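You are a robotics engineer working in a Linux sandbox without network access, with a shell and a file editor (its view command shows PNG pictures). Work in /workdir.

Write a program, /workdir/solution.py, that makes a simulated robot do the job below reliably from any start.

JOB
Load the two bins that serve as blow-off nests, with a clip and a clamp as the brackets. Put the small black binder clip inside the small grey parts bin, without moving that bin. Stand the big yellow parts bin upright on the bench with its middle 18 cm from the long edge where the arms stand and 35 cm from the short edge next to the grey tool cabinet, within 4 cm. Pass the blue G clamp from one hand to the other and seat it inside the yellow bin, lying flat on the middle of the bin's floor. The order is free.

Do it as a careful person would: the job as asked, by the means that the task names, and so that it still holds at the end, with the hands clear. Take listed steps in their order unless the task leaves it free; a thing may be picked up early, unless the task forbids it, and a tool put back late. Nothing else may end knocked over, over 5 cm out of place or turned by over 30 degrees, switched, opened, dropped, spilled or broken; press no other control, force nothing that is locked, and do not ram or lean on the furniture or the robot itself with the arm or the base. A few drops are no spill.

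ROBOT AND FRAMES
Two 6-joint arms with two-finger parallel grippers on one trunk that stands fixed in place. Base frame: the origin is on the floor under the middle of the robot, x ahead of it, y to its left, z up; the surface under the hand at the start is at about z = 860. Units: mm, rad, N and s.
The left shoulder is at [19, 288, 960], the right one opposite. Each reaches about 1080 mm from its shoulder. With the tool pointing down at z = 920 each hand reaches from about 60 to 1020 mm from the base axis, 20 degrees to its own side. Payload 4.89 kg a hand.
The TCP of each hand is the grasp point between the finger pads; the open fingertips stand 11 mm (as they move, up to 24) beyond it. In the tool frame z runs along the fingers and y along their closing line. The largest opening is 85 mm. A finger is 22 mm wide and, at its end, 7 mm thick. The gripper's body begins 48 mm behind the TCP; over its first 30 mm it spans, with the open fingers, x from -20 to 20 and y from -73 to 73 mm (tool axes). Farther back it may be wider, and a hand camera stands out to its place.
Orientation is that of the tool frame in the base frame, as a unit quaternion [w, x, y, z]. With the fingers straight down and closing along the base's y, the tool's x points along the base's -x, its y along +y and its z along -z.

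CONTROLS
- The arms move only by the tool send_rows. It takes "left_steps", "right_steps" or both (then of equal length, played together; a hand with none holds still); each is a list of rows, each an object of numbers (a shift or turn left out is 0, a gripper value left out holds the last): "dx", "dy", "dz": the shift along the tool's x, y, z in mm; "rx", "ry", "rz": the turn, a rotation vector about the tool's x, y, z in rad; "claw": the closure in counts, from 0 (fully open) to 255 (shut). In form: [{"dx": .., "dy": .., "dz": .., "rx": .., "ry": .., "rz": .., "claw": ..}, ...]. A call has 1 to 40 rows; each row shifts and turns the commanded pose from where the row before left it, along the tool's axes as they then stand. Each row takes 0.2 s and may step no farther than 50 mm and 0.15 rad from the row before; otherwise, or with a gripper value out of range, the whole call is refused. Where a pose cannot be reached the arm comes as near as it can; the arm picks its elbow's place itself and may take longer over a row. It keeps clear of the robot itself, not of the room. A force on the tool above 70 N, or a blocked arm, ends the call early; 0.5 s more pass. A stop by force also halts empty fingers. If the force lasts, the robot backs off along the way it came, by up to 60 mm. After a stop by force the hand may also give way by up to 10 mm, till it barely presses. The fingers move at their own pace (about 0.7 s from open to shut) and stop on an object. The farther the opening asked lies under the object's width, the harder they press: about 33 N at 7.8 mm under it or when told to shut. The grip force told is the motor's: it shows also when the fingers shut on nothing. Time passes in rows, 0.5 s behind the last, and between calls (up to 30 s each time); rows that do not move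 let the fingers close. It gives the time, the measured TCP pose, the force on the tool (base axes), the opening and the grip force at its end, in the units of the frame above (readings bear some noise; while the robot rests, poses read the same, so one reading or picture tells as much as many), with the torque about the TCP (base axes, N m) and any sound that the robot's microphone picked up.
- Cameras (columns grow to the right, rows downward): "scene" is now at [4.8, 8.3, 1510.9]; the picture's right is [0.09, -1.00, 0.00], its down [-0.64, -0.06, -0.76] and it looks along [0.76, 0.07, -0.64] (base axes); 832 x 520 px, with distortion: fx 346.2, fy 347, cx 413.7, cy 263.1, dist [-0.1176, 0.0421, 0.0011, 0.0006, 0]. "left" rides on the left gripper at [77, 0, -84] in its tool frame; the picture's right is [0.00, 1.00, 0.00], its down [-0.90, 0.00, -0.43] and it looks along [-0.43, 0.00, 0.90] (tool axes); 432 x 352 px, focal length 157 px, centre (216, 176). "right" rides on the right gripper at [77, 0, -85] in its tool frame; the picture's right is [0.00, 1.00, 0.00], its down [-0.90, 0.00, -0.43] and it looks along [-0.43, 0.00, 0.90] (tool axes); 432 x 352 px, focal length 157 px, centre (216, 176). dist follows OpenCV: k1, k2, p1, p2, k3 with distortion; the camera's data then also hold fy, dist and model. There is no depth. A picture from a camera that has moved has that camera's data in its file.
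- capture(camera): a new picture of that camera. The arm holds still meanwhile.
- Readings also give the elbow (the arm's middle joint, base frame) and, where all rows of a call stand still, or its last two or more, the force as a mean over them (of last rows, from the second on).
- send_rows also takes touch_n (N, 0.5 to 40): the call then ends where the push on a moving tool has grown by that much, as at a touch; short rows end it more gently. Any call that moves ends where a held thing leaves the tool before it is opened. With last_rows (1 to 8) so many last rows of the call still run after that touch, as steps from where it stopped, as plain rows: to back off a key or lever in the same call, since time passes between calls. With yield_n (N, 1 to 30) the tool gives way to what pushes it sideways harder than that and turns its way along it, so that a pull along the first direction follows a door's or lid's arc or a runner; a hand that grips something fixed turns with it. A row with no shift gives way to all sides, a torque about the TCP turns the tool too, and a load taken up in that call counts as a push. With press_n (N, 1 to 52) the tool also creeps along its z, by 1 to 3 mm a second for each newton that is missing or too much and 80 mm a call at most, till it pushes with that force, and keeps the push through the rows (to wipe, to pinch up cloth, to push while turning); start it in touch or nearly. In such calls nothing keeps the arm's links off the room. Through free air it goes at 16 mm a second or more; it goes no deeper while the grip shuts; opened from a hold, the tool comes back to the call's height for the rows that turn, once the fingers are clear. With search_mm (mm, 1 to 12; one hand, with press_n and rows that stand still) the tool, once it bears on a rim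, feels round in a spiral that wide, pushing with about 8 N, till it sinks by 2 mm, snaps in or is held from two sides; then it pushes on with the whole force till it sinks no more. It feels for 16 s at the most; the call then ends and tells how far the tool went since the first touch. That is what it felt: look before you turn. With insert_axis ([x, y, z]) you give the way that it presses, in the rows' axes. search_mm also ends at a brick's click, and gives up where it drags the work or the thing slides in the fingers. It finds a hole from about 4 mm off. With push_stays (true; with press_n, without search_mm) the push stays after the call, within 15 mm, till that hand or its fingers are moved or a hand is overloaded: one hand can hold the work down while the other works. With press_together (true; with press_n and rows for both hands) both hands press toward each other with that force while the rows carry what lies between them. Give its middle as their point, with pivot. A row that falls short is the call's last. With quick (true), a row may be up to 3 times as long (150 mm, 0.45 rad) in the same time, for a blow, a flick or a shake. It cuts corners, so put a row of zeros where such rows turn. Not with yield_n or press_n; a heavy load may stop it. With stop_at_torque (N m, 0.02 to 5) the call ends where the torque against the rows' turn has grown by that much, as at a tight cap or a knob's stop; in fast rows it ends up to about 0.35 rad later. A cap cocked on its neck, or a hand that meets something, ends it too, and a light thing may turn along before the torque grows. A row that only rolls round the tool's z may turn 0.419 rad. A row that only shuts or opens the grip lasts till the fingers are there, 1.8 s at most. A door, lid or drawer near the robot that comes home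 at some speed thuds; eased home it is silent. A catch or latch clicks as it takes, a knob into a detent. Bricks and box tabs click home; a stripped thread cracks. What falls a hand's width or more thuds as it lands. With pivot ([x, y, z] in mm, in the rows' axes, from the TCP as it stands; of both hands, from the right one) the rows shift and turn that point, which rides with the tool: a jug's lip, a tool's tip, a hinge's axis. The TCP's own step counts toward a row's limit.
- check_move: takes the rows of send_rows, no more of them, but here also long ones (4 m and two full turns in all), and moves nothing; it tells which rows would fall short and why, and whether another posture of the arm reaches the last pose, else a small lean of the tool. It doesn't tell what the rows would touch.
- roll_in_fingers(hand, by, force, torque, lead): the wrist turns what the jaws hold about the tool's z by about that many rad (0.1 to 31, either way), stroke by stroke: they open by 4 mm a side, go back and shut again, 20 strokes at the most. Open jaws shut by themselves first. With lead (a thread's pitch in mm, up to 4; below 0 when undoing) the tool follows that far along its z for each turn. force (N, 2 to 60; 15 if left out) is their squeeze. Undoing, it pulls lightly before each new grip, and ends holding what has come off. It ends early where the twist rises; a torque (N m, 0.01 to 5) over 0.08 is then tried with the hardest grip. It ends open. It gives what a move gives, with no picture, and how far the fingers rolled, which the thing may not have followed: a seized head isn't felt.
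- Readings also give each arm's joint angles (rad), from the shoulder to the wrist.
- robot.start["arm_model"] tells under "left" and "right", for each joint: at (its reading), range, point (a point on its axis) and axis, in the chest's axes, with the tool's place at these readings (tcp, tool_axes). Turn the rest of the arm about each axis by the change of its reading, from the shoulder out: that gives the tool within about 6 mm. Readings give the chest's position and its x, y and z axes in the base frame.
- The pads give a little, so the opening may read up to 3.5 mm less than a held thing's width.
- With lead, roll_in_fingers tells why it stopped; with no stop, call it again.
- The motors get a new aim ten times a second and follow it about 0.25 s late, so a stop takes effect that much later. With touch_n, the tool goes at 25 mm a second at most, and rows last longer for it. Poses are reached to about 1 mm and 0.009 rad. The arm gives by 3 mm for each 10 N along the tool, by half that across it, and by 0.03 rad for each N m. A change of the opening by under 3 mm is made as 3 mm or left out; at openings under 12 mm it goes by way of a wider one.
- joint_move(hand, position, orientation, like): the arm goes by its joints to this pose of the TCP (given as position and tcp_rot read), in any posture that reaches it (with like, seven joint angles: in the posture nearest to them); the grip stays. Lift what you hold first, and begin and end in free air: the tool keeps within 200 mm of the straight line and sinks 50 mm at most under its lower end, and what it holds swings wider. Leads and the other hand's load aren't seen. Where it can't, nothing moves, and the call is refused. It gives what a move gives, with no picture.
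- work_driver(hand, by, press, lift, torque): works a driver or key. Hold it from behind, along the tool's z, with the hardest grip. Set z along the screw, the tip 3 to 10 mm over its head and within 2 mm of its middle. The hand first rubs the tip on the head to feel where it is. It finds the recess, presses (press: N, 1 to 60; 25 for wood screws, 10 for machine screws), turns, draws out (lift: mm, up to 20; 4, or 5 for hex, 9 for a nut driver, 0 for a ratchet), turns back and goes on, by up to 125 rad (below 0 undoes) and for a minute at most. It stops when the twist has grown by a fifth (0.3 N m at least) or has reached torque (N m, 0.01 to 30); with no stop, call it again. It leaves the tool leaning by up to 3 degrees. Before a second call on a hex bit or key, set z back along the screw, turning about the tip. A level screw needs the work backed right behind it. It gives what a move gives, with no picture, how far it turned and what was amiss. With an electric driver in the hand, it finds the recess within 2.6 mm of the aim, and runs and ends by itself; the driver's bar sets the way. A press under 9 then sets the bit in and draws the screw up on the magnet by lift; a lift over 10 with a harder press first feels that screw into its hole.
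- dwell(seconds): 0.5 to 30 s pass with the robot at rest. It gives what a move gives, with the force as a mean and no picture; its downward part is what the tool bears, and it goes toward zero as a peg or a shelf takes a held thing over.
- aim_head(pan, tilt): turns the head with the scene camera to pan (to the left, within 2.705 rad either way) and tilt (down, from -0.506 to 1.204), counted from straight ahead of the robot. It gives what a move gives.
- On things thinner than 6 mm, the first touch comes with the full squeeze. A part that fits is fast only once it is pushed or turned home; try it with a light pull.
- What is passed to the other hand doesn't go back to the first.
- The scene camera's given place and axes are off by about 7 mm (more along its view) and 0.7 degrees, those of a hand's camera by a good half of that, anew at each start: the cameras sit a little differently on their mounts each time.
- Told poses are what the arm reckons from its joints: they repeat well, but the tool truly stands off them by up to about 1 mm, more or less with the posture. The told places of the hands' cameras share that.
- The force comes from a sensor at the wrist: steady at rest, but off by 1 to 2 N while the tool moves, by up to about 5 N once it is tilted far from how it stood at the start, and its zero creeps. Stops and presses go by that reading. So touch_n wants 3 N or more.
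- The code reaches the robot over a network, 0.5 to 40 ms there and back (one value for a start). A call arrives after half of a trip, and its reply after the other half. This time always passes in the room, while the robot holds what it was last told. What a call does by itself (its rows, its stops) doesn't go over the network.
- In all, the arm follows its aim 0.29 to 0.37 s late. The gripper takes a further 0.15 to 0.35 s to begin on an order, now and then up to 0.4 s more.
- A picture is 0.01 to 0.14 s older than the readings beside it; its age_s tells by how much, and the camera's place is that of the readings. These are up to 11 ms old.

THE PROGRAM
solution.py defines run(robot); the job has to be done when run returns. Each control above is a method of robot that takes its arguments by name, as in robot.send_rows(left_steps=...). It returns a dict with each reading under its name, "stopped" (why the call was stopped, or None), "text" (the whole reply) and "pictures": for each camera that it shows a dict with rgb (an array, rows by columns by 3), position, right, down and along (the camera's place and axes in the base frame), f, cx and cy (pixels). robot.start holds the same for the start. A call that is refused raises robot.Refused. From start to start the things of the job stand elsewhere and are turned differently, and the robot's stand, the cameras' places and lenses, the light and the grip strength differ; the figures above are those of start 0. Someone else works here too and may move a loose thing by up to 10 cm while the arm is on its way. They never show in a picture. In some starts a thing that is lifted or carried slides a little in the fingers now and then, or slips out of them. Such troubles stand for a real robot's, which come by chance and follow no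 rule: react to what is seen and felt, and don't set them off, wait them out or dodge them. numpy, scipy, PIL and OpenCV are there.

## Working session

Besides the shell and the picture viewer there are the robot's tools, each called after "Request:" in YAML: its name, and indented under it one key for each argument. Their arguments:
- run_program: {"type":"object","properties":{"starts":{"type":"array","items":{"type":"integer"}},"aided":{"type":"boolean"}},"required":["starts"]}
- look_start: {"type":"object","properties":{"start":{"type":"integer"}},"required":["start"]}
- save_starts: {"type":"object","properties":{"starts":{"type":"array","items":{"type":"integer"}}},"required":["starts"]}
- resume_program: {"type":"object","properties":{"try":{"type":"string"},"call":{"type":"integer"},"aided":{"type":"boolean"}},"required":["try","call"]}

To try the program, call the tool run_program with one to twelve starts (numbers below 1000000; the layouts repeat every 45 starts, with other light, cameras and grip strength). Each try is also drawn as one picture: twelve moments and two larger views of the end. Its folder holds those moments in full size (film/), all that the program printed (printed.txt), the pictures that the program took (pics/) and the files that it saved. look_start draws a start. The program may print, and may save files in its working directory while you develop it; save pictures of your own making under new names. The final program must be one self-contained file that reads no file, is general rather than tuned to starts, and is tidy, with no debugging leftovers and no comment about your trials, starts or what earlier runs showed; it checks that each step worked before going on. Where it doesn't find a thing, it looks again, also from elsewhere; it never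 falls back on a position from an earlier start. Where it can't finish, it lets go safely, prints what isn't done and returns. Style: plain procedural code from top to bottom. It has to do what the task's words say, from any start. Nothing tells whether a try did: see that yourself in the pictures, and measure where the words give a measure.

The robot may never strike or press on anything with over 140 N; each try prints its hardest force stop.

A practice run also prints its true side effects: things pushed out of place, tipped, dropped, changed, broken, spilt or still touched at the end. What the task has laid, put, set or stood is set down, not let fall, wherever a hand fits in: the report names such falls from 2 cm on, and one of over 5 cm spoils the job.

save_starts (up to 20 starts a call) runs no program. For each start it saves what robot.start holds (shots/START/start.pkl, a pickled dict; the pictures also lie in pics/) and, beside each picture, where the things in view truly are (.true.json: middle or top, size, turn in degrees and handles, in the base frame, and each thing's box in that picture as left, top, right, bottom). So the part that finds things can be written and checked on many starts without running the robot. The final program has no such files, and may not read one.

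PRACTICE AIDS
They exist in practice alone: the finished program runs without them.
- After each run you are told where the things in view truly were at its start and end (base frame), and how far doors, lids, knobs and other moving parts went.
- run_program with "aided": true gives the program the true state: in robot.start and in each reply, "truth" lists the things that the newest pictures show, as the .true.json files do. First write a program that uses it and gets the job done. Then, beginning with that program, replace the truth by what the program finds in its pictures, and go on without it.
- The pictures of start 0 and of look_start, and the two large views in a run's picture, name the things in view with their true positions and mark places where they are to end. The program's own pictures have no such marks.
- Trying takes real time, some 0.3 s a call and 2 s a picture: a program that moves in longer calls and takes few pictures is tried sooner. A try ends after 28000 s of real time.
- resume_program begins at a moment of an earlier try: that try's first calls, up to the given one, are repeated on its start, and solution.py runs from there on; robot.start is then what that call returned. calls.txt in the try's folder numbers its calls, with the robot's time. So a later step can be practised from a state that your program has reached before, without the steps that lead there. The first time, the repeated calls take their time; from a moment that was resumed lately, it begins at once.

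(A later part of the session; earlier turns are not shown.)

```bash
cd /workdir && cat job.py
```

```text
# ---------------------------------------------------------------- looking

HIGH = 1105.0
PARK = {"left": flat(430, 620, 0, 1200) @ DOWN, "right": flat(450, -330, 0, 1200) @ DOWN}
ROUND = {"left": [(520, 200, -30, 1130), (450, 480, 0, 1060), (560, 380, 75, 1100), (430, 330, -100, 1160)],
         "right": [(480, -230, 60, 1160), (620, -80, 0, 1130), (700, -200, -70, 1180), (450, 20, -20, 1140)]}
sights = {}


def travel(robot, hand, target, opening=86):
    """Take an empty hand to a pose, at a height where nothing is in its way."""
    if tool(hand)[2, 3] < HIGH - 10:
        move(robot, hand, shift(z=HIGH - tool(hand)[2, 3]) @ tool(hand))
    arrived = move(robot, hand, shift(z=max(0, HIGH - target[2, 3])) @ target, opening=opening)
    return arrived and (target[2, 3] > HIGH - 1 or move(robot, hand, target, step=30))


def park(robot, hand):
    if np.linalg.norm(tool(hand)[:3, 3] - PARK[hand][:3, 3]) > 30:
        travel(robot, hand, PARK[hand])


def make_way_for(robot, hand):
    park(robot, "left" if hand == "right" else "right")


def take(robot, hand):
    picture = robot.capture(camera=hand)["pictures"][hand]
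    return dict(picture, hand=hand, hands={h: (tool(h), width(h)) for h in SHOULDER})


def look_round(robot, turned=0):
    """Pictures of the whole work area, from several places with each hand's camera."""
    pictures = []
    for hand, poses in ROUND.items():
        make_way_for(robot, hand)
        for x, y, yaw, z in poses:
            travel(robot, hand, flat(x, y, yaw + turned, z) @ DOWN)
            pictures.append(take(robot, hand))
    return pictures


def see(robot, hand, name):
    """Find a thing in a new picture, helped by the last ones if it has stayed where it was."""
    picture = take(robot, hand)
    stayed = quality(views_of(name, [picture]), *world[name]) > 0.5
    sights[name] = (sights.get(name, [])[-2:] if stayed else []) + [picture]
    return find(name, sights[name])


def apart(name, a, b):
    """The farthest that any corner of a thing lies from itself at two poses."""
    points = np.vstack(solid(world[name][0]))
    return np.linalg.norm(apply(a, points) - apply(b, points), axis=1).max()


def still_there(robot, hand, name):
    """Check in a new picture that a thing is where it was, and refine its pose."""
    shape, before = world[name]
    sights[name] = sights[name][-2:] + [take(robot, hand)]
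    views = views_of(name, sights[name])
    T = settle(views[-1:], shape, before, 4, 0.05)[2]
    if quality(views[-1:], shape, T) < 0.6 or apart(name, before, T) > 12:
        sights[name] = sights[name][-1:]
        return False
    world[name] = settle(views, shape, T, 2, 0.03)[1:]
    return True


def look_down_on(robot, name, offset=(0, 0)):
    """Look for a thing from above the place where it was last, or from beside that."""
    x, y = world[name][1][:2, 3] + offset
    hand = "left" if y > 180 else "right"
    poses = [flat(x, y, yaw, HIGH) @ DOWN @ shift(x=-37) for yaw in range(0, 360, 30)]
    make_way_for(robot, hand)
    travel(robot, hand, min((T for T in poses if twist(hand, T) < 160),
                            key=lambda T: max(stretch(hand, T), REACH - 20) + twist(hand, T) / 20))
    return see(robot, hand, name)


def locate(robot, name):
    """Get a good view of a thing: seek it where it was last, then round there, then all over the bench."""
    offsets = [(0, 0), (0, 120), (0, -120), (120, 0)] if name in world else []
    if any(look_down_on(robot, name, offset) for offset in offsets):
        overhead = np.linalg.norm(sights[name][-1]["position"][:2] - world[name][1][:2, 3]) < 65
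        return overhead or look_down_on(robot, name)
    sights[name] = []
    return find(name, look_round(robot, 45)) and look_down_on(robot, name)


def marks_on_grey_floor():
    """The points, one to a square mm, that stand out from the shading of the grey bin's floor in its last picture."""
    picture, floor = sights["grey bin"][-1], bench_grid(-38, 39, -66, 67, 1)
    light = look_up(picture, tint_and_light(picture)[1], apply(world["grey bin"][1] @ shift(z=8 - BENCH), floor))
    points = floor.reshape(-1, 3)[:, :2]
    x, y = points.T / 50
    terms = np.c_[x ** 0, x, y, x * y, x ** 2, y ** 2, x ** 4, y ** 4]
    shading = least_squares(lambda v: terms @ v - light.ravel(), np.r_[np.median(light), np.zeros(7)],
                            loss="cauchy", f_scale=0.05)
    return points[abs(shading.fun) > 0.18]


def as_held(robot, hand, grip, cameras):
    """The grip as the clamp truly sits in it: it can slide between the pads, and swing about them and its spine."""
    views = views_of("clamp", [take(robot, camera) for camera in cameras])
    wrist = tool(hand)
    T = wrist @ inv(grip["pose"])
    pads = apply(wrist, (0, 0, tip(grip["held"]) - 10))

    def moved(v):
        swing = spin(np.radians(v[2]) * wrist[:3, 1]) @ spin(np.radians(v[3]) * T[:3, 0])
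        return shift(*(pads + wrist[:3, [0, 2]] @ v[:2])) @ swing @ shift(*-pads) @ T

    best = np.zeros(4)
    for steps in ((6, 6, 10, 10), (-3, -3, -5, -5), (1, 1, 2, 2)):
        best += climb(lambda v: agreement(views, world["clamp"][0], moved(best + v)), steps, 0.08)[0]
    return dict(grip, pose=inv(moved(best)) @ wrist)


# ---------------------------------------------------------------- room on the bench

def cells(points):
    return np.clip((points[:, :2] + [0, 800]) / 2, 0, 899).astype(np.int32)


def relief(without, margin):
    """The heights, on a 2 mm grid, of all that stands on the bench but one thing, widened by a margin."""
    pieces = [apply(world["bench"], piece) for piece in FIXTURES]
    for name in set(world) - {"bench", without}:
        pieces += [apply(world[name][1], piece) for piece in solid(world[name][0])]
    heights = np.full((900, 900), BENCH, np.float32)
    for piece in sorted(pieces, key=lambda piece: piece[:, 2].max()):
        cv2.fillConvexPoly(heights, cv2.convexHull(cells(piece)), piece[:, 2].max() + margin / 3)
    return cv2.dilate(heights, cv2.getStructuringElement(cv2.MORPH_ELLIPSE, (margin + 1, margin + 1)))


def skin(pieces):
    """Points spread over convex pieces."""
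    k = np.array([0, 0.2, 0.4])[:, None, None, None]
    return np.vstack([(k * piece + (1 - k) * piece[:, None]).reshape(-1, 3) for piece in pieces])


def headroom(heights, T, points):
    points = apply(T, points)
    columns, rows = cells(points).T
    return (points[:, 2] - heights[rows, columns]).min()


def gap(points, pieces):
    """The least distance from some points to the boxes round some pieces."""
    return min(np.linalg.norm(points - np.clip(points, piece.min(0), piece.max(0)), axis=1).min() for piece in pieces)


def ease(hand, reliefs, T, opening):
    """How well a hand fits at a pose: about its clearance in mm, and far below zero if it doesn't fit."""
    points = skin(hand_pieces(opening))
    margins = [margin for margin, heights in reliefs.items() if headroom(heights, T, points) > 0]
    return max(margins) - twist(hand, T) / 100 if margins and can_reach(hand, T) else -1000


def reliefs_round(name):
    return {margin: relief(name, margin) for margin in range(2, 13, 2)}


def free_spot(name, near, yaw):
    """A pose for a thing with bare bench all round it, not far from a point."""
    room = 2 * cv2.distanceTransform((relief(name, 2) == BENCH).astype(np.uint8), cv2.DIST_L2, 5)
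    spots = apply(world["bench"], bench_grid(110, 200, 100, 760, 20).reshape(-1, 3))
    columns, rows = cells(spots).T
    scores = np.minimum(room[rows, columns], 170) - np.linalg.norm(spots[:, :2] - near[:2], axis=1) / 5
    return flat(*spots[scores.argmax(), :2], yaw)


# ---------------------------------------------------------------- gripping, carrying and setting down

LIFT = 32.0
PLAY = 10.0


def grip_at(x, y, yaw, lean, held, opening, cost=0.0, z=1.5):
    """A grip in a thing's frame, with the fingers reaching down to z; a lean below 0 is toward the camera."""
    pose = flat(x, y, yaw, z + 11 * abs(np.sin(np.radians(lean)))) @ turn("y", lean) @ DOWN @ shift(z=-tip(held))
    return {"pose": pose, "held": held, "opening": opening, "cost": cost + abs(lean) / 7}


def best_grip(hand, name, grips, *places):
    """The grip that leaves the hand most room, both where the thing lies and at these places; None if none fits."""
    reliefs = reliefs_round(name)
    scores = [min(ease(hand, reliefs, T @ grip["pose"], grip["opening"]) for T in (world[name][1], *places))
              - grip["cost"] for grip in grips]
    return grips[np.argmax(scores)] if max(scores) > -100 else None


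def holding(hand, grip):
    return 0.4 * grip["held"] < width(hand) < grip["held"] + 6 and "left the tool" not in (now["stopped"] or "")


def note_held(hand, name, grip):
    world[name], sights[name] = (world[name][0], tool(hand) @ inv(grip["pose"])), []


def pick(robot, hand, name, grip):
    """Close a hand on a thing, looking twice on the way down in case it has been moved."""
    make_way_for(robot, hand)
    if not travel(robot, hand, shift(z=130) @ world[name][1] @ grip["pose"], grip["opening"]):
        return False
    for height, step in ((45, 5), (0, 3)):
        if not still_there(robot, hand, name):
            return False
        target = shift(z=height) @ world[name][1] @ grip["pose"]
        if not move(robot, hand, target, step, touch_n=6) and tool(hand)[2, 3] > target[2, 3] + 4:
            return False
    fingers(robot, hand, 0)
    sights[name] = []
    if holding(hand, grip):
        return True
    let_go(robot, hand, name, grip)
    return False


def route(hand, name, grip, target):
    """Two legs that take a held thing over a pose of the tool, each as low as what stands there allows."""
    heights, about = relief(name, 20), inv(grip["pose"])[:3, 3]
    points = skin(hand_pieces(grip["held"]) + [apply(inv(grip["pose"]), piece) for piece in solid(world[name][0])])
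    points = points[np.unique(points // 6, axis=0, return_index=True)[1]]
    start = shift(z=target[2, 3] - tool(hand)[2, 3]) @ tool(hand)
    ends = np.array([apply(T, about)[:2] for T in (start, target)])
    corners = [*ends, *apply(world["bench"], bench_grid(60, 560, 60, 900, 50).reshape(-1, 3))[:, :2]]
    routes = []
    for corner in sorted(corners, key=lambda corner: np.linalg.norm(ends - corner, axis=1).sum())[:70]:
        for via in (shift(*(corner - ends[0])) @ start, shift(*(corner - ends[1])) @ target):
            cost, stops = 0 if can_reach(hand, via) else 1000, []
            for a, b in ((start, via), (via, target)):
                poses = line(hand, a, b, 20, about)
                lift = LIFT - min(headroom(heights, T, points) for T in (a, *poses))
                cost += len(poses) * (1 + max(0, lift - LIFT) / 40)
                stops += [shift(z=lift) @ a, shift(z=lift) @ b]
            routes.append((cost, stops))
    return min(routes, key=lambda entry: entry[0])[1]


def carry(robot, hand, name, grip, target):
    """Bring a held thing over a pose of the tool; False if it is lost or stopped on the way."""
    about = inv(grip["pose"])[:3, 3]
    arrived = all(move(robot, hand, T, 20, about=about) and holding(hand, grip) for T in route(hand, name, grip, target))
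    note_held(hand, name, grip)
    return arrived


def lower(robot, hand, target, early=15):
    """Go down to a pose, the last of the way slowly, or till something bears; gives the height that is left."""
    move(robot, hand, shift(z=early) @ target, 5, touch_n=6)
    if tool(hand)[2, 3] < target[2, 3] + early + 10:
        move(robot, hand, target, 2, touch_n=9)
    return tool(hand)[2, 3] - target[2, 3]


def let_go(robot, hand, name, grip):
    """Open the fingers a little and draw them out upward."""
    note_held(hand, name, grip)
    fingers(robot, hand, grip["held"] + PLAY)
    move(robot, hand, shift(z=50) @ tool(hand), 5, touch_n=8)
    move(robot, hand, shift(z=max(0, 1010 - tool(hand)[2, 3])) @ tool(hand), 12)


def put_aside(robot, hand, name, grip, near):
    """Empty a hand: what it still holds is set down on free bench near a pose."""
    fingers(robot, hand, 0)
    if holding(hand, grip):
        target = free_spot(name, near[:2, 3], heading(near)) @ grip["pose"]
        carry(robot, hand, name, grip, target)
        if holding(hand, grip):
            lower(robot, hand, shift(z=target[2, 3] - tool(hand)[2, 3]) @ tool(hand))
    let_go(robot, hand, name, grip)


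def move_thing(robot, hand, name, grips, place):
    """Try to take a thing to another place on the bench; False if no grip fits."""
    grip = best_grip(hand, name, grips, place)
    if grip and pick(robot, hand, name, grip):
        if carry(robot, hand, name, grip, place @ grip["pose"]):
            lower(robot, hand, place @ grip["pose"])
            let_go(robot, hand, name, grip)
        else:
            put_aside(robot, hand, name, grip, world[name][1])
    return grip is not None


def put_into(robot, name, grip, bin_name, pose_in_bin, slack):
    """Try to set what the right hand holds down in a bin, where it may bear up to slack above that pose."""
    origin = world[name][1]
    for _ in range(2):
        if not carry(robot, "right", name, grip, world[bin_name][1] @ pose_in_bin):
            break
        if not still_there(robot, "right", bin_name):
            find(bin_name, sights[bin_name])
            break
        target = world[bin_name][1] @ pose_in_bin
        move(robot, "right", shift(z=tool("right")[2, 3] - target[2, 3]) @ target, 10)
        if lower(robot, "right", target, slack) < slack or not holding("right", grip):
            return let_go(robot, "right", name, grip)
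        sights[bin_name] = []
    put_aside(robot, "right", name, grip, origin)


# ---------------------------------------------------------------- the job

TRIES = 8
GOAL = shift(180, 350)
OFFERING = flat(160, 680, -90, 0)
notes = {}


def clip_grips():
    """Grips from all sides; the one across the clip's width is the firmest."""
    points = np.vstack(solid(world["clip"][0]))
    grips = []
    for yaw, lean, spare in itertools.product(np.arange(0, 360, 22.5), (0, -15, 15, -30, 30), (22, 10)):
        across = apply(turn("z", -yaw), points)[:, 1]
        held = np.ptp(across)
        x, y, _ = apply(turn("z", yaw), (-lean / 5, across.min() + held / 2, 0))
        cost = 30 / spare + (0 if abs(held - 32) < 0.5 else 7 + abs(held - 32) / 10)
        grips.append(grip_at(x, y, yaw, lean, held, held + spare, cost, z=3 - abs(lean) / 20))
    return grips


def clip_in_grey_bin(grip, screws):
    """The tool's pose in the grey bin's frame that holds the clip just over the floor, clear of the screws there."""
    shape, T = world["grey bin"]
    load = apply(inv(grip["pose"]), skin(solid(world["clip"][0])))
    points = np.vstack([load, skin(hand_pieces(grip["held"] + PLAY))])
    around = [(world["bench"], FIXTURES)] + [(world[n][1], solid(world[n][0])) for n in {"yellow bin"} & set(world)]

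    def pose(v):
        P = flat(*v[:3]) @ turn("y", v[3]) @ DOWN
        return shift(z=12 - apply(P, points)[:, 2].min()) @ P

    def room(v):
        P = pose(v)
        gaps = [gap(apply(inv(frame) @ T @ P, points), pieces) / 1.5 for frame, pieces in around]
        gaps += [gap(apply(P, points), solid(shape)[:-1]), cdist(apply(P, load)[:, :2], screws).min(initial=99)]
        return -np.sum((10 / (np.array(gaps) + 1)) ** 2) - (v[3] / 20) ** 2 - 1000 * (not can_reach("right", T @ P))

    fits = []
    for yaw in (0, 180):
        start = max(map(np.array, itertools.product((-6, 0, 6), range(-32, 33, 8), (yaw - 15, yaw, yaw + 15),
                                                    (-15, 0, 15))), key=room)
        offsets, score = climb(lambda v: room(start + v), (3, 3, 6, 6), 0.1)
        fits.append((score, start + offsets))
    return pose(max(fits, key=lambda fit: fit[0])[1])


def put_clip(robot):
    """Put the clip in the grey bin; True once it is seen there."""
    for tries_left in range(TRIES, -1, -1):
        if not locate(robot, "grey bin"):
            return False
        marks = marks_on_grey_floor()
        screws = notes.setdefault("marks on the empty floor", marks)
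        if len(marks) > len(screws) + 120:
            return True
        if 0 < tries_left < TRIES:
            locate(robot, "yellow bin")
        if not tries_left or not locate(robot, "clip"):
            return False
        grip = best_grip("right", "clip", clip_grips())
        if not grip:
            spot = free_spot("clip", apply(world["bench"], (150, 400, 0)), heading(world["clip"][1]))
            if not move_thing(robot, "left", "clip", clip_grips(), spot):
                return False
        elif pick(robot, "right", "clip", grip):
            put_into(robot, "clip", grip, "grey bin", clip_in_grey_bin(grip, screws), 15)


def stand_bin(robot):
    """Stand the yellow bin at its place, its low front toward the cabinet; True once it is seen there."""
    goal = world["bench"] @ GOAL
    grips = [grip_at(x, 0, yaw, 0, 3, 40, z=99) for x in (73.5, -73.5) for yaw in (90, -90)]
    for tries_left in range(TRIES, -1, -1):
        if not locate(robot, "yellow bin"):
            return False
        off = inv(goal) @ world["yellow bin"][1]
        if np.hypot(*off[:2, 3]) < 20 and abs(heading(off)) < 15:
            return True
        if not tries_left or not move_thing(robot, "right", "yellow bin", grips, goal):
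            return False


def for_face_up(grip):
    """A grip on the clamp, mirrored if the clamp lies on its other face."""
    rest = world["clamp"][0]["rest"]
    return dict(grip, pose=rest @ grip["pose"] @ rest)


def clamp_grips():
    """Grips across screw and spine together, on the spine alone, and on the arm that holds the screw."""
    places = ((6, 12, 0, 76.5, 86, 0), (10, 39, 0, 21, 42, 5), (-37, 4, 90, 22, 42, 9))
    return [for_face_up(grip_at(x, y, yaw + half_turn, lean, held, opening, cost))
            for x, y, yaw, held, opening, cost in places for half_turn in (0, 180) for lean in (0, -15, 15, -30, 30)]


def spine_grip(x, y, z, roll, lean, depth=11):
    """A grip that fits into the yellow bin: the fingertips reach so deep past the spine, the camera over the anvil."""
    pose = shift(x, y, z) @ turn("x", roll) @ turn("y", lean) @ turn("z", 180) @ DOWN @ shift(z=depth - tip(21.5))
    return for_face_up({"pose": pose, "held": 21, "opening": 42 if depth > 10 else 34, "cost": lean / 3})


def lay_clamp_ready(robot):
    """Lay the clamp where both hands reach it, the anvil toward the right one; True once it is seen there."""
    place = world["bench"] @ OFFERING
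    for tries_left in range(TRIES, -1, -1):
        if not locate(robot, "clamp"):
            return False
        if apart("clamp", place, world["clamp"][1]) < 20:
            return True
        if not tries_left or not move_thing(robot, "left", "clamp", clamp_grips(), place):
            return False


def pass_clamp(robot):
    """Try to lift the clamp with the left hand and take it over with the right; gives the right one's grip."""
    offer, grip = for_face_up(grip_at(3.6, 12, 0, -40, 76.5, 86, z=1)), spine_grip(28, 39, 10.7, 12, 12)
    if not pick(robot, "left", "clamp", offer):
        return None
    resting = tool("left")
    meeting = shift(z=60) @ resting @ inv(offer["pose"]) @ grip["pose"]
    going = (travel(robot, "right", meeting @ shift(z=-120), grip["opening"])
             and move(robot, "left", shift(z=60) @ resting, 8) and holding("left", offer))
    if going:
        seen = tool("left") @ inv(as_held(robot, "left", offer, SHOULDER)["pose"]) @ grip["pose"]
        drift = (inv(meeting) @ seen @ shift(z=tip(21.5) - 11))[:3, 3] - (0, 0, tip(21.5) - 11)
        meeting = meeting @ shift(0, *drift[1:])
        going = (np.linalg.norm(drift) < 10 and seen[:3, 2] @ meeting[:3, 2] > np.cos(0.3)
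                 and move(robot, "right", meeting @ shift(z=-35), 15) and holding("left", offer)
                 and move(robot, "right", meeting, 4, touch_n=6))
    if going:
        fingers(robot, "right", 0)
    if not (going and holding("right", grip) and holding("left", offer)):
        fingers(robot, "right", grip["opening"])
        move(robot, "right", meeting @ shift(z=-120), 10)
        if holding("left", offer):
            lower(robot, "left", resting)
        let_go(robot, "left", "clamp", offer)
        return None
    fingers(robot, "left", 86)
    notes["passed"] = holding("right", grip)
    move(robot, "left", tool("left") @ shift(z=-80), 10)
    if holding("right", grip):
        grip = as_held(robot, "right", grip, SHOULDER)
    park(robot, "left")
    return grip


def take_clamp_again(robot):
    """Try to pick the clamp up with the right hand, since it mustn't go back to the left; gives the grip."""
    grip = best_grip("right", "clamp", [spine_grip(20, 39, 10.7, 12, lean, 6 - lean / 5) for lean in (0, 8)])
    if not grip:
        spot = free_spot("clamp", apply(world["bench"], (150, 300, 0)), -90)
        move_thing(robot, "right", "clamp", clamp_grips(), spot)
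    return grip if grip and pick(robot, "right", "clamp", grip) else None


def clamp_in_yellow_bin(grip):
    """The tool's pose in the yellow bin's frame that lays the clamp on the middle of the floor.

    The hand is rolled over the screw, so that its knuckles pass between the walls."""
    x = apply(grip["pose"], (0, 0, tip(21.5) - 11))[0]
    lean = np.clip(np.degrees(np.arcsin(-grip["pose"][0, 2])), 0, 12)
    return turn("z", -90) @ spine_grip(x, 31, 13, 21, lean)["pose"]


def seat_clamp(robot):
    """Pass the clamp from the left hand to the right and seat it; True once it is seen on the middle of the floor."""
    for tries_left in range(TRIES, -1, -1):
        if not (stand_bin(robot) and locate(robot, "clamp")):
            return False
        x, y, _ = (inv(world["yellow bin"][1]) @ world["clamp"][1])[:3, 3]
        if abs(x) < 75 and abs(y) < 117:
            return notes.get("passed") and np.hypot(x, y) < 20
        if not tries_left:
            return False
        if notes.get("passed"):
            grip = take_clamp_again(robot)
        elif apart("clamp", world["bench"] @ OFFERING, world["clamp"][1]) < 20 or lay_clamp_ready(robot):
            grip = pass_clamp(robot)
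        else:
            return False
        if grip:
            put_into(robot, "clamp", grip, "yellow bin", clamp_in_yellow_bin(grip), 30)


def survey(robot):
    """Calibrate the hands' cameras, and find the bench and the things on it."""
    pictures = look_round(robot)
    for hand in SHOULDER:
        calibrate([picture for picture in pictures if picture["hand"] == hand])
    world["bench"] = find_bench(pictures)
    missed = [name for name in SHAPES if not find(name, pictures)]
    for name in missed:
        locate(robot, name)


def run(robot):
    now.update(robot.start)
    survey(robot)
    put_clip(robot)
    lay_clamp_ready(robot)
    seat_clamp(robot)
    done = {"the clip is not in the grey bin": put_clip(robot),
            "the yellow bin does not stand at its place": stand_bin(robot),
            "the clamp is not passed over and seated in the yellow bin": seat_clamp(robot)}
    for hand in SHOULDER:
        park(robot, hand)
    for text, worked in done.items():
        if not worked:
            print("Not done:", text)
```

```bash
cd /workdir && cat mot.py && cat shp.py
```

```text
import itertools

import numpy as np
import cv2
from scipy.optimize import least_squares, minimize
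from scipy.spatial.distance import cdist
from scipy.spatial.transform import Rotation

BENCH = 860.0
DOWN = np.diag([-1.0, 1.0, -1.0, 1.0])
SHOULDER = {"left": np.array([60.0, 420.0]), "right": np.array([60.0, -420.0])}
REACH = 905.0
now = {}


def shift(x=0.0, y=0.0, z=0.0):
    T = np.eye(4)
    T[:3, 3] = x, y, z
    return T


def spin(vector):
    T = np.eye(4)
    T[:3, :3] = Rotation.from_rotvec(vector).as_matrix()
    return T


def turn(axis, degrees):
    return spin(np.radians(degrees) * np.eye(3)["xyz".index(axis)])


def flat(x, y, yaw, z=BENCH):
    return shift(x, y, z) @ turn("z", yaw)


def apply(T, points):
    return np.asarray(points, float) @ T[:3, :3].T + T[:3, 3]


def wrap(degrees):
    return (degrees + 180.0) % 360.0 - 180.0


def heading(T):
    return np.degrees(np.arctan2(T[1, 0], T[0, 0]))


inv = np.linalg.inv


def tool(hand):
    w, x, y, z = now[hand + "_tcp_rot"]
    T = shift(*now[hand + "_position"])
    T[:3, :3] = Rotation.from_quat([x, y, z, w]).as_matrix()
    return T


def width(hand):
    return now[hand + "_gripper_width"]


def tip(opening):
    return np.sqrt(57.5 ** 2 - (opening / 2 - 5.65) ** 2) - 33.0


def claw(opening):
    return int(np.clip(round(254 - opening / 0.338), 0, 255)) if opening > 0 else 255


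def arm_yaw(hand, T):
    d = T[:2, 3] - 250 * T[:2, 2] - SHOULDER[hand]
    side = np.arcsin(min(0.9, 133 / np.hypot(*d)))
    return np.degrees(np.arctan2(d[1], d[0]) + (side if hand == "left" else -side))


def lean_and_yaw(hand, T):
    axis = np.cross([0, 0, -1.0], T[:3, 2])
    lean = axis / np.sinc(np.arccos(np.clip(-T[2, 2], -1, 1)) / np.pi)
    middle = arm_yaw(hand, T)
    return lean, middle + wrap(heading(spin(-lean) @ T @ DOWN) - middle)


def twist(hand, T):
    """How far the wrist is turned from the middle of its range, in degrees."""
    return abs(lean_and_yaw(hand, T)[1] - arm_yaw(hand, T))


def stretch(hand, T):
    """How far the wrist is from the shoulder."""
    return np.linalg.norm(apply(T, (0, 0, -242)) - [*SHOULDER[hand], 960])


def can_reach(hand, T):
    return stretch(hand, T) < REACH and twist(hand, T) < 168


def within_reach(hand, T):
    """The pose, leaned back toward the shoulder as far as the arm needs."""
    x, y = T[:2, 3] - SHOULDER[hand]
    angle = np.clip((stretch(hand, T) - REACH) / 220, 0, 0.6)
    return shift(*T[:3, 3]) @ spin(angle * np.array([y, -x, 0]) / np.hypot(x, y)) @ shift(*-T[:3, 3]) @ T


def line(hand, a, b, step, about=(0, 0, 0)):
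    (lean_a, yaw_a), (lean_b, yaw_b) = lean_and_yaw(hand, a), lean_and_yaw(hand, b)
    from_, to = apply(a, about), apply(b, about)
    angle = np.linalg.norm(lean_b - lean_a) + np.radians(abs(yaw_b - yaw_a))
    size = max((np.linalg.norm(to - from_) + angle * np.linalg.norm(about)) / step, angle / min(0.14, step / 200))
    n = int(np.ceil(size)) + (2 if size > 1 else 0) or 1
    pace = np.minimum(np.minimum(np.arange(1, n + 1), np.arange(n, 0, -1)) / 3, 1)
    poses = []
    for k in np.cumsum(pace) / pace.sum():
        T = spin(lean_a + k * (lean_b - lean_a)) @ turn("z", yaw_a + k * (yaw_b - yaw_a)) @ DOWN
        poses.append(shift(*(from_ + k * (to - from_))) @ T @ shift(*-np.array(about)))
    return poses


def rows_through(start, poses):
    rows = []
    for T in poses:
        D = inv(start) @ T
        values = [*D[:3, 3], *Rotation.from_matrix(D[:3, :3]).as_rotvec()]
        rows.append(dict(zip(("dx", "dy", "dz", "rx", "ry", "rz"), map(float, values))))
        start = T
    return rows


def send(robot, hand, rows, **options):
    try:
        now.update(robot.send_rows(**{hand + "_steps": rows}, **options))
    except robot.Refused as reason:
        now["stopped"] = f"refused: {reason}"
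    return not now["stopped"]


def move(robot, hand, target, step=45.0, opening=None, about=(0, 0, 0), **options):
    rows = rows_through(tool(hand), line(hand, tool(hand), within_reach(hand, target), step, about))
    if opening is not None:
        rows[0]["claw"] = claw(opening)
    return all(send(robot, hand, rows[i:i + 40], **options) for i in range(0, len(rows), 40))


def fingers(robot, hand, opening):
    send(robot, hand, [{"claw": claw(opening)}, {}, {}])
    return width(hand)


# ---------------------------------------------------------------- shapes of the things and of the hand

def block(x0, x1, y0, y1, z0, z1):
    return np.array([(x, y, z) for x in (x0, x1) for y in (y0, y1) for z in (z0, z1)], float)


def tube(path, radius):
    """Convex pieces of a round bar along a level-ish path."""
    path = np.array(path, float)
    along = np.gradient(path, axis=0)
    across = np.cross([0, 0, 1], along) / np.hypot(along[:, :1], along[:, 1:2])
    angles = np.arange(12)[:, None] * np.pi / 6
    rings = [p + radius * (np.cos(angles) * a + np.sin(angles) * [0, 0, 1]) for p, a in zip(path, across)]
    return [np.vstack(pair) for pair in zip(rings, rings[1:])]


def bin_shape(colour, x, y, top, front, lip, wing):
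    """A bin with its low front wall toward -y: half sizes at the rim, heights, rear lip and front wings."""
    slabs = [block(-x, x, -y, -y + 2.5, 0, front), block(-x, x, y - lip, y, 0, top)]
    for s in (-1, 1):
        slabs += [block(s * x, s * (x - 2.5), -y, y, 0, top), block(s * x, s * (x - wing), -y, -y + 2.5, 0, top)]
    slabs.append(block(-x, x, -y, y, 0, 2.5))
    for slab in slabs:
        slab[:, :2] *= 1 - 0.034 * (top - slab[:, 2:]) / np.array([x, y])
    return {"parts": {colour: slabs}, "top": top, "rest": np.eye(4), "odds": 1}


def clamp_shape(rest):
    """A G clamp with its anvil toward +x and its spine toward +y."""
    bend = np.radians(np.linspace(0, 90, 5))
    path = [(-37, -19), *zip(-9.5 - 27.5 * np.cos(bend), 11.2 + 27.5 * np.sin(bend)),
            *zip(59 + 27.5 * np.sin(bend), 11.2 + 27.5 * np.cos(bend)), (86.5, -18.5)]
    frame = tube([(x, y, 12.4 - 0.044 * y) for x, y in path], 10)
    frame += tube([(-44, -20.5, 13.3), (-27, -20.5, 13.3)], 12) + tube([(74, -20.5, 13.3), (82, -20.5, 13.3)], 10.5)
    screw = tube([(-97, -20.5, 13.3), (-50, -20.5, 13.3)], 6.5) + tube([(-23, -20.5, 13.3), (29, -20.5, 13.3)], 6.5)
    screw += tube([(-92.5, -49.5, 14.6), (-92.5, 11.5, 12)], 2.7)
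    return {"parts": {"blue": [apply(rest, p) for p in frame], "steel": [apply(rest, p) for p in screw]},
            "top": 27, "rest": rest, "odds": 1}


def clip_shape(rest, odds, wires="steel"):
    """A binder clip with its body at the origin and its wire handles toward +y, laid down by rest."""
    body = apply(rest, [(x, y, z) for x in (-16, 16) for y, z in ((-11, 0), (-10, 17), (10, 9), (10, 2))])
    handles = apply(rest, block(-6.5, 6.5, 14, 36, 5, 8))
    return {"parts": {"black": [body], wires: [handles]}, "top": max(*body[:, 2], *handles[:, 2]), "odds": odds}


MIRROR = np.diag([1.0, -1.0, 1.0, 1.0])
SHAPES = {
    "yellow bin": [bin_shape("yellow", 75, 117.5, 125, 69, 12.5, 11)],
    "grey bin": [bin_shape("grey", 50, 80, 75, 42, 13, 9)],
    "clamp": [clamp_shape(np.eye(4)), clamp_shape(MIRROR)],
    "clip": [clip_shape(np.eye(4), 1), clip_shape(shift(0, 8.5, 11) @ turn("x", 90), 0.9, "unseen"),
             clip_shape(shift(-8.5, 0, 16) @ turn("y", 90), 0.85)],
}


# The tall things that belong to the workplace, in the bench's frame: the scoring machine,
# the oil can with its lever and its spout, the tool cabinet, and what stands along the wall.
FIXTURES = [block(400, 760, 590, 1150, 0, 155),
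            block(570, 640, 35, 105, 0, 90), block(550, 610, 60, 80, 0, 135), block(590, 700, 55, 85, 0, 215),
            block(280, 800, -500, -100, 0, 105), block(720, 800, -15, 1150, 0, 300)]


def hand_pieces(opening):
    """Convex pieces of a gripper in its tool frame; the last three are its body and its camera's boxes."""
    half, end, knuckle = opening / 2, tip(opening), 62 + 0.14 * opening
    pieces = []
    for s in (-1, 1):
        pieces.append(block(-11, 11, s * half, s * (half + 7), end, end - 37))
        root = block(-14, 14, s * half, s * (half + 30), end - 44, end - 48)
        pieces.append(np.vstack([root, block(-11, 11, s * half, s * (half + 9), end - 22, end - 37)]))
        pieces.append(np.vstack([root, block(-20, 20, s * 7, s * knuckle, -64, -78)]))
    body = [(38 * np.cos(a), 42 * np.sin(a), z) for a in np.arange(12) * np.pi / 6 for z in (-76, -200)]
    return pieces + [block(-20, 20, -42, 42, -50, -78), np.array(body), block(-56, -30, -16, 16, -82, -122), block(55, 104, -17, 17, -82, -118)]


def solid(shape):
    return sum(shape["parts"].values(), [])
```

```bash
cd /workdir && cat vis.py && cat dev.py && cat hook.py && cat mkh.py && cat mk.sh
```

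```text
# ---------------------------------------------------------------- pictures and what they show

FINE = 3
mounts = {"left": np.zeros(7), "right": np.zeros(7)}
wood = {}
world = {}


def camera_of(picture, error=None):
    """Pose and focal length of a picture's camera, corrected for how it truly sits on its mount."""
    error = mounts[picture["hand"]] if error is None else error
    T = np.eye(4)
    T[:3] = np.array([picture[k] for k in ("right", "down", "along", "position")]).T
    return T @ shift(*error[:3]) @ spin(error[3:6]), picture["f"] * (1 + error[6])


def project(picture, points, camera=None):
    T, f = camera or camera_of(picture)
    local = (np.asarray(points, float) - T[:3, 3]) @ T[:3, :3]
    return f * local[..., :2] / np.maximum(local[..., 2:], 5.0) + [picture["cx"] - 0.5, picture["cy"] - 0.5]


def on_level(picture, pixels, z, camera=None):
    T, f = camera or camera_of(picture)
    rays = (np.asarray(pixels, float) - [picture["cx"] - 0.5, picture["cy"] - 0.5]) / f @ T[:3, :2].T + T[:3, 2]
    return T[:3, 3] + rays * (z - T[2, 3]) / np.minimum(rays[..., 2:], -1e-3)


def bench_grid(x0, x1, y0, y1, step):
    return np.stack(np.meshgrid(np.arange(x0, x1, step), np.arange(y0, y1, step), BENCH, indexing="ij"), -1)[:, :, 0]


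def look_up(picture, image, points):
    pixels = project(picture, points).astype(np.float32)
    return cv2.remap(image.astype(np.float32), pixels[..., 0], pixels[..., 1], cv2.INTER_LINEAR)


def outline(picture, pieces, T, camera=None, scale=1):
    """The mask of what convex pieces cover in a picture enlarged by scale, and the window that it fills."""
    pixels = (project(picture, apply(T, np.vstack(pieces)), camera) + 0.5) * scale - 0.5
    size = np.array(picture["rgb"].shape[1::-1]) * scale
    low, high = np.clip(pixels.min(0) - 1, 0, size - 1).astype(int), np.clip(pixels.max(0) + 2, 1, size).astype(int)
    mask = np.zeros((high - low)[::-1], np.uint8)
    corners = np.round(np.clip(pixels - low, -3e4, 3e4) * 16).astype(np.int32)
    for piece in np.split(corners, np.cumsum([len(p) for p in pieces[:-1]], dtype=int)):
        cv2.fillConvexPoly(mask, cv2.convexHull(piece), 1, cv2.LINE_8, 4)
    return mask, np.s_[low[1]:high[1], low[0]:high[0]]


def cover(picture, pieces, T, grow=0):
    image = np.zeros(picture["rgb"].shape[:2], np.uint8)
    mask, window = outline(picture, pieces, T)
    image[window] = mask
    return cv2.dilate(image, np.ones((2 * grow + 1,) * 2, np.uint8)) > 0


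def hands_in(picture):
    """Where the robot's own grippers hide the view."""
    hidden = np.zeros(picture["rgb"].shape[:2], bool)
    for hand, (T, opening) in picture["hands"].items():
        pieces = hand_pieces(opening)
        if hand == picture["hand"]:
            hidden |= cover(picture, pieces[:-3], T, 4)
        elif (apply(inv(camera_of(picture)[0]) @ T, np.vstack(pieces))[:, 2] > 10).all():
            hidden |= cover(picture, pieces, T, 3)
    return hidden


def tint_and_light(picture):
    """Blueness and brightness of each pixel, in logarithms and counted from those of the bench's wood."""
    smooth = cv2.GaussianBlur(picture["rgb"].astype(np.float32), (0, 0), 0.7) + 6
    tint0, light0 = wood.get(picture["hand"], (0, 0))
    tint = np.log(smooth[..., 2] / smooth[..., 0]) - tint0
    return np.where(smooth[..., 0] > 250, np.minimum(tint, 0), tint), np.log(smooth.sum(2)) - light0


def vote(value, limit, softness):
    return np.clip((value - limit) / softness, -1, 1)


def stands_out(image, bare, radius):
    """An image less its mean over the bare wood nearby."""
    sums, weights = (cv2.GaussianBlur(i.astype(np.float32), (0, 0), radius) for i in (image * bare, bare))
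    return image - sums / (weights + 1e-3)


def wood_votes(picture):
    """For each pixel 1 on bare wood, -1 on something else, 0 where the view is hidden."""
    tint, light = tint_and_light(picture)
    votes = np.minimum(vote(-tint, -0.2, 0.08), vote(light, -0.9, 0.2))
    return votes * ((tint > -0.2) & ~hands_in(picture))


def colour_votes(picture, name):
    """For each colour of a thing: 1 on pixels of that colour, -1 on others, 0 where nothing can be told."""
    tint, light = tint_and_light(picture)
    hidden = hands_in(picture)
    yellow, blue = vote(-tint, 0.3, 0.15), vote(tint, 0.6, 0.15)
    if name == "yellow bin":
        if "clamp" in world:
            hidden |= cover(picture, solid(world["clamp"][0]), world["clamp"][1], 3) & (yellow < 0)
        return {"yellow": np.where(hidden, 0, yellow)}
    pixels = np.dstack(np.indices(tint.shape)[::-1])
    spots = apply(inv(world["bench"]), on_level(picture, pixels, BENCH))
    plain = ~hidden & (spots[..., :2].min(2) > 3) & (spots[..., 0] < 740)
    grey = np.minimum(vote(tint, 0.14, 0.07), -vote(tint, 0.65, 0.1))
    dark = vote(-light, 0.75, 0.2)
    if name == "clamp":
        return {"blue": np.where(hidden, np.maximum(blue, 0), blue), "steel": np.maximum(grey, dark) * plain}
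    for other in set(world) - {"bench", "clip", name}:
        plain &= ~cover(picture, solid(world[other][0]), world[other][1], 3)
    dull = np.maximum(grey, np.minimum(dark, -blue)) * plain * (yellow < 0)
    if name == "grey bin":
        return {"grey": dull}
    wiry = vote(stands_out(tint - 0.6 * light, (abs(tint) < 0.14) & (light > -0.6), 8), 0.04, 0.04)
    return {"black": np.minimum(dull, vote(-light, -0.1, 0.15)), "steel": wiry * plain, "unseen": 0 * dull}


def calibrate(pictures):
    """Find how a hand's camera sits on its mount, from the wood grain seen in pictures from several places."""
    hand = pictures[0]["hand"]
    samples = []
    for picture in pictures:
        images = (~hands_in(picture) & (picture["rgb"][..., 0] < 245), *tint_and_light(picture))
        clear, tint, light = (look_up(picture, i, bench_grid(420, 660, -100, 550, 5)) for i in images)
        samples.append(np.c_[tint[clear > 0.9], light[clear > 0.9]])
    samples = np.vstack(samples)
    counts, edges = np.histogram(samples[:, 0], np.arange(-0.8, -0.15, 0.04))
    wood[hand] = np.median(samples[abs(samples[:, 0] - edges[counts.argmax()] - 0.02) < 0.1], axis=0)

    step, half = 1.5, 16
    grid = bench_grid(270, 900, *((0, 700) if hand == "left" else (-400, 300)), step)
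    for reach in (18, 5, 3):
        views = []
        for picture in pictures:
            bare = (look_up(picture, wood_votes(picture), grid) > 0.5).astype(np.float32)
            grain = stands_out(look_up(picture, tint_and_light(picture)[1], grid), bare, 5)
            views.append((picture, grain * bare, cv2.erode(bare, np.ones((2 * half + 5,) * 2)) > 0))
        matches = []
        for (first, grain_a, bare_a), (second, grain_b, bare_b) in itertools.combinations(views, 2):
            found = []
            edge = half + reach
            for i, j in edge + half * np.argwhere((bare_a & bare_b)[edge:-edge - 1:half, edge:-edge - 1:half]):
                fits = cv2.matchTemplate(grain_b[i - edge:i + edge + 1, j - edge:j + edge + 1],
                                         grain_a[i - half:i + half + 1, j - half:j + half + 1], cv2.TM_CCOEFF_NORMED)
                u, v = np.unravel_index(fits.argmax(), fits.shape)
                if fits[u, v] < 0.7 or not (0 < u < 2 * reach and 0 < v < 2 * reach):
                    continue
                peak = fits[u - 1:u + 2, v - 1:v + 2].astype(float)
                slope = np.array([peak[2, 1] - peak[0, 1], peak[1, 2] - peak[1, 0]]) / 2
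                mixed = (peak[0, 2] + peak[2, 0] - peak[0, 0] - peak[2, 2]) / 4
                bend = np.array([[2 * peak[1, 1] - peak[2, 1] - peak[0, 1], mixed],
                                 [mixed, 2 * peak[1, 1] - peak[1, 2] - peak[1, 0]]])
                if np.linalg.eigvalsh(bend)[0] > 1e-4:
                    offset = np.clip(np.linalg.solve(bend, slope), -1, 1) + [u - reach, v - reach]
                    found.append((project(first, grid[i, j]), project(second, grid[i, j] + [*offset * step, 0]),
                                  np.linalg.cholesky(bend / np.trace(bend)).T))
            if found:
                matches.append((first, second, *map(np.array, zip(*found))))

        spread = np.array([5, 5, 5, 0.008, 0.008, 0.008, 0.015])

        def misfit(error):
            gaps = [error / spread * 0.3]
            for first, second, pixels_a, pixels_b, weights in matches:
                gap = (on_level(first, pixels_a, BENCH, camera_of(first, error))
                       - on_level(second, pixels_b, BENCH, camera_of(second, error)))
                gaps.append(np.einsum("nij,nj->ni", weights, gap[:, :2]).ravel())
            return np.concatenate(gaps)

        for scale in (4, 0.7):
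            mounts[hand] = least_squares(misfit, mounts[hand], loss="cauchy", f_scale=scale, x_scale=spread).x


def climb(score, steps, fineness=0.03):
    """The offsets, within a few steps of zero, that give the highest score; and that score."""
    steps = np.array(steps, float)
    simplex = np.vstack([np.zeros(len(steps)), np.eye(len(steps))])
    result = minimize(lambda v: -score(v * steps), simplex[0], method="Nelder-Mead",
                      options={"initial_simplex": simplex, "xatol": fineness, "fatol": np.inf})
    return result.x * steps, -result.fun


def find_bench(pictures):
    """The frame of the bench's near right corner, x across the bench and y along its long edge."""
    grid = bench_grid(150, 900, -600, 650, 3)
    seen = np.array([look_up(picture, wood_votes(picture), grid) for picture in pictures])
    votes = np.where(seen.max(0) > 0.5, 1, 0.5 * seen.min(0))
    beyond = votes[::-1, ::-1].cumsum(0).cumsum(1)[::-1, ::-1]
    corner = shift(*grid[np.unravel_index(beyond.argmax(), beyond.shape)])
    offsets, _ = climb(lambda v: np.sum(votes * vote(apply(inv(corner @ flat(*v, 0)), grid)[..., :2].min(2), 0, 3)),
                       (8, 8, 2))
    return corner @ flat(*offsets, 0)


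def views_of(name, pictures):
    views = []
    for picture in pictures:
        votes = colour_votes(picture, name)
        fine = {c: cv2.resize(v.astype(np.float32), None, fx=FINE, fy=FINE) for c, v in votes.items()}
        views.append((picture, camera_of(picture), votes, fine))
    return views


def agreement(views, shape, T):
    """The votes for a shape standing at T."""
    total = 0.0
    for picture, camera, _, fine in views:
        for colour, pieces in shape["parts"].items():
            mask, window = outline(picture, pieces, T, camera, FINE)
            total += cv2.mean(fine[colour][window], mask)[0] * cv2.countNonZero(mask)
    return total / FINE ** 2


def quality(views, shape, T):
    """Near 1 if a picture shows most of the shape at T, and the pictures show its colour there but not around it."""
    colour, pieces = next(iter(shape["parts"].items()))
    inner, outer, shown = [], [], 0
    for picture, camera, votes, _ in views:
        inside = cover(picture, pieces, T)
        ring = int(np.clip(25 * picture["f"] / np.linalg.norm(camera[0][:3, 3] - T[:3, 3]), 5, 20))
        around = cover(picture, pieces, T, ring) & ~cover(picture, solid(shape), T, 2)
        inner.append(votes[colour][inside])
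        outer.append(votes[colour][around])
        in_frame = np.mean((abs(project(picture, apply(T, np.vstack(pieces))) / [picture["cx"], picture["cy"]] - 1) < 1).all(1))
        shown = max(shown, in_frame * np.count_nonzero(inner[-1]) / max(30, inside.sum()))
    inner, outer = np.concatenate(inner), np.concatenate(outer)
    contrast = inner.sum() / (abs(inner).sum() + 1) - outer.sum() / (abs(outer).sum() + 1)
    return contrast / 2 * min(1, shown / 0.5)


def places_like(views, shape):
    """The places on the bench where a picture shows a patch of the shape's colour and about its size."""
    colour, pieces = next(iter(shape["parts"].items()))
    places = []
    for picture, camera, votes, _ in views:
        patches = cv2.morphologyEx((votes[colour] > 0).astype(np.uint8), cv2.MORPH_OPEN, np.ones((3, 3)))
        _, _, stats, centres = cv2.connectedComponentsWithStats(patches)
        for area, centre in zip(stats[1:, cv2.CC_STAT_AREA], centres[1:]):
            place = on_level(picture, centre, BENCH + min(0.6 * shape["top"], 80))
            x, y, _ = apply(inv(world["bench"]), place)
            if area > 20 and -20 < x < (700 if y < 570 else 390) and -20 < y < 1000:
                share = area / max(1, outline(picture, pieces, flat(*place[:2], 0), camera)[0].sum())
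                if 0.25 < share < 2.5:
                    places.append((abs(np.log(share)), place))
    distinct = []
    for _, place in sorted(places, key=lambda entry: entry[0]):
        if all(np.linalg.norm(place - other) > 15 + 0.3 * shape["top"] for other in distinct):
            distinct.append(place)
    return distinct[:8]


def settle(views, shape, T, step, fineness):
    offsets, score = climb(lambda v: agreement(views, shape, T @ flat(*v, 0)), (step, step, 6), fineness)
    return score * shape["odds"], shape, T @ flat(*offsets, 0)


def find(name, pictures):
    """Look for a thing at rest in these pictures; if it is there, note its shape and pose in world."""
    views = views_of(name, pictures)
    shapes = SHAPES[name]
    step = 4 + shapes[0]["top"] / 10
    groups = []
    for place in places_like(views, shapes[0]):
        guesses = []
        for shape in shapes:
            middle = np.vstack(next(iter(shape["parts"].values()))).mean(0) * [1, 1, 0]
            ring = [flat(*place[:2], yaw) @ shift(*-middle) for yaw in range(0, 360, 20)]
            scores = np.array([agreement(views, shape, T) for T in ring])
            peaks = np.flatnonzero((scores >= np.roll(scores, 1)) & (scores > np.roll(scores, -1)))
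            guesses += [(shape, ring[i]) for i in peaks[np.argsort(-scores[peaks])][:2]]
        groups.append(guesses)
    if name in world:
        shape, T = world[name]
        groups.append([(shape, flat(T[0, 3], T[1, 3], heading(T)))])
    fits = []
    for guesses in filter(None, groups):
        rough = sorted((settle(views, *guess, step, 0.15) for guess in guesses), key=lambda fit: -fit[0])
        if quality(views, *rough[0][1:]) > 0.4:
            score, shape, T = max((settle(views, shape, T @ turn("z", yaw), step / 3, 0.03)
                                   for _, shape, T in rough[:2] for yaw in (0, 180)), key=lambda fit: fit[0])
            fits.append((quality(views, shape, T) * score / (abs(score) + 50), shape, T))
    rank, shape, T = max(fits, key=lambda fit: fit[0], default=(0, None, None))
    if rank > 0.55:
        world[name] = shape, T
    return rank > 0.55


# ======== development wrapper (not part of the final program)
import pickle, time, traceback
LOG = []; LINES = []; TRUTH = {}
def _key(t): return {'binder clip':'clip','g clamp':'clamp'}.get(t['name']) or (t['name']=='parts bin' and ('yellow bin' if t['size'][0]==150 else 'grey bin'))
def _say(*a): LINES.append('%5.0f ' % now.get('time', 0) + ' '.join(str(x) for x in a))
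def _pose(T): return '(%.0f,%.0f,%.0f|%.0f)' % (*T[:3, 3], heading(T))
def _w(): return {k: v if k == 'bench' else ([i for i, q in enumerate(SHAPES[k]) if q is v[0]][0], v[1]) for k, v in world.items()}
def take(robot, hand):
    r = robot.capture(camera=hand)
    p = dict(r["pictures"][hand], hand=hand, hands={h: (tool(h), width(h)) for h in SHOULDER})
    p['truth'] = r.get('truth') or []; p['world'] = _w(); p['n'] = len(LOG); LOG.append(p)
    return p
def _wrap(fn, show):
    f = globals()[fn]
    def g(*a, **k):
        t0 = time.process_time(); r = f(*a, **k)
        s = show(r, *a, **k)
        if s is not None: _say(fn, s, '[%.0fs]' % (time.process_time() - t0) if time.process_time() - t0 > 5 else '')
        return r
    globals()[fn] = g
def _found(r, name, pics):
    s = '%s %s pics%s' % (name, bool(r), [p['n'] for p in pics][-3:])
    if r:
        sh, T = world[name]; s += ' v%d %s q%.2f' % (_w()[name][0], _pose(T), quality(views_of(name, pics[-1:]), sh, T))
        for t in [t for p in pics[::-1] for t in p['truth'] if _key(t) == name][:1]:
            X = flat(t['centre'][0], t['centre'][1], t['yaw']); X = X @ shift(0, -13.5) if name == 'clip' else X
            D = inv(X) @ T; s += ' err(%.1f,%.1f,%.1f) tilt%d' % (D[0, 3], D[1, 3], heading(D), t['tilt'])
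    return s
def _grip(g):
    if not g: return 'None'
    return '%s lean%s held%.0f open%.0f' % (_pose(g['pose']), np.round(np.degrees(np.arcsin(-g['pose'][:2, 2]))), g['held'], g['opening'])
def _moved(r, robot, hand, target, *a, **k):
    D = inv(within_reach(hand, target)) @ tool(hand); ang = np.degrees(Rotation.from_matrix(D[:3, :3]).magnitude())
    if not r or np.linalg.norm(D[:3, 3]) > 3 or ang > 2:
        return '%s to %s off %s %.0fdeg w%.1f F%s %s' % (hand, _pose(target), np.round(tool(hand)[:3, 3] - target[:3, 3], 1), ang, width(hand), now[hand + '_wrist_force'], (now['stopped'] or '')[:90])
_wrap('find', _found)
_wrap('move', _moved)
_wrap('still_there', lambda r, robot, hand, name: _found(r, name, sights[name]))
_wrap('best_grip', lambda r, hand, name, *a: '%s %s %s' % (hand, name, _grip(r)))
_wrap('pick', lambda r, robot, hand, name, g: '%s %s %s w%.1f' % (hand, name, r, width(hand)))
_wrap('route', lambda r, hand, name, *a: ' '.join(_pose(T) for T in r))
_wrap('carry', lambda r, robot, hand, name, *a: '%s %s w%.1f' % (name, r, width(hand)))
_wrap('lower', lambda r, robot, hand, *a: '%s left %.1f w%.1f F%s' % (hand, r, width(hand), now[hand + '_wrist_force']))
def _held(r, robot, hand, g, c):
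    s = '%s %s -> %s' % (hand, _grip(g), _grip(r))
    for t in [t for t in LOG[-1]['truth'] + LOG[-2]['truth'] if _key(t) == 'clamp'][:1]:
        for q in (g, r): s += ' err%s' % np.round(apply(tool(hand) @ inv(q['pose']), (0, 0, 13.4)) - t['centre'], 1)
        s += ' tilt%d' % t['tilt']
    return s
_wrap('as_held', _held)
_wrap('marks_on_grey_floor', lambda r: len(r))
_wrap('clip_in_grey_bin', lambda r, *a: _pose(r))
for _f in ('put_clip', 'stand_bin', 'lay_clamp_ready', 'seat_clamp', 'put_aside', 'look_round'):
    _wrap(_f, lambda r, *a: '== %s' % (r if not isinstance(r, list) else ''))
_wrap('pass_clamp', lambda r, *a: '== %s' % bool(r))
_run = run
def run(robot):
    try:
        _run(robot)
    except Exception:
        print(traceback.format_exc()[-900:]); _say(traceback.format_exc())
    open('log.txt', 'w').write('\n'.join(LINES))
    pickle.dump({'pics': LOG, 'mounts': mounts, 'wood': wood, 'world': _w()}, open('D.pkl', 'wb'))

# ======== practice hooks: drop things on purpose (not part of the final program)
HOOK = {'name': None}
_run2 = run
def run(robot):
    k = str([round(v) for v in robot.start['left_position']])
    HOOK['name'], HOOK['clip'] = (HOOKS.get(k, '') + '+').split('+')[:2]; _say('HOOK', k, HOOK['name']); _run2(robot)
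_carry = carry
def carry(robot, hand, name, grip, target):
    h = HOOK['name']; about = inv(grip["pose"])[:3, 3]
    def drop(stops):
        HOOK['name'] = None
        for T in stops: move(robot, hand, T, 20, about=about)
        fingers(robot, hand, grip['held'] + 25); fingers(robot, hand, 0); note_held(hand, name, grip); _say('DROPPED', h)
        return False
    if name == 'clamp' and hand == 'right' and h in ('low', 'high', 'in', 'rim', 'half'):
        r = route(hand, name, grip, target)
        if h == 'low': return drop(r[:1])
        if h == 'high': return drop(r[:3])
        if h == 'in': return drop(r)
        if h == 'rim': return drop(r[:3] + [shift(0, 45, 0) @ r[3]])
        if h == 'half': return drop(r + [shift(z=70) @ target])
    if name == 'clamp' and hand == 'right' and h == 'aside':
        HOOK['name'] = None; _carry(robot, hand, name, grip, target); return False
    if name == 'clip' and h and h.startswith('wall'):
        Y = world['yellow bin'][1]; yaw = float(h[4:])
        spots = [Y @ flat(x, y, 0, 0) for x, y in ((75, 0), (-75, 0), (0, 117), (0, -117))]
        i = int(np.argmax([p[1, 3] for p in spots])); n = np.array([(1, 0), (-1, 0), (0, 1), (0, -1)][i])
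        face = np.degrees(np.arctan2(n[1], n[0]))
        place = spots[i] @ flat(*(n * 62), face + yaw, 0)
        T = place @ grip['pose']; HOOK['name'] = None
        T = max((T, place @ turn('z', 180) @ grip['pose']), key=lambda T: ease(hand, reliefs_round('clip'), T, 45))
        _carry(robot, hand, name, grip, T); lower(robot, hand, T); let_go(robot, hand, name, grip); fingers(robot, hand, 0); return False
    if name == 'clip' and h == 'clipin':
        return drop(route(hand, name, grip, target))
    return _carry(robot, hand, name, grip, target)
_cg = clip_grips
def clip_grips():
    h = HOOK.get('clip') or ''; G = _cg()
    lean = lambda g: np.degrees(np.arcsin(-g['pose'][:2, 2]))
    if h == 'len': return [g for g in G if abs(g['held'] - 47) < 0.3]
    if h == 'len30': return [g for g in G if abs(g['held'] - 47) < 0.3 and np.linalg.norm(lean(g)) > 25]
    if h == 'obl': return [g for g in G if 48 < g['held'] < 50]
    if h == 'obl2': return [g for g in G if 33 < g['held'] < 46]
    if h == 'leanA': return [g for g in G if abs(g['held'] - 32) < 0.3 and lean(g)[1] > 25]
    if h == 'leanB': return [g for g in G if abs(g['held'] - 32) < 0.3 and lean(g)[1] < -25]
    return G
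import sys,pickle,os
H={}
for a in sys.argv[1:]:
    s,h=a.split(':'); st=pickle.load(open(f'shots/{s}/start.pkl','rb')); H[str([round(v) for v in st['left_position']])]=h
os.system('sh mk.sh'); open('solution.py','a').write(open('hook.py').read()+'\nHOOKS = %r\n'%H); print(H)
cd /workdir; if [ "$1" = final ]; then cat mot.py shp.py vis.py job.py > solution.py; else cat mot.py shp.py vis.py job.py dev.py > solution.py; fi; python3 -c "import solution"
```

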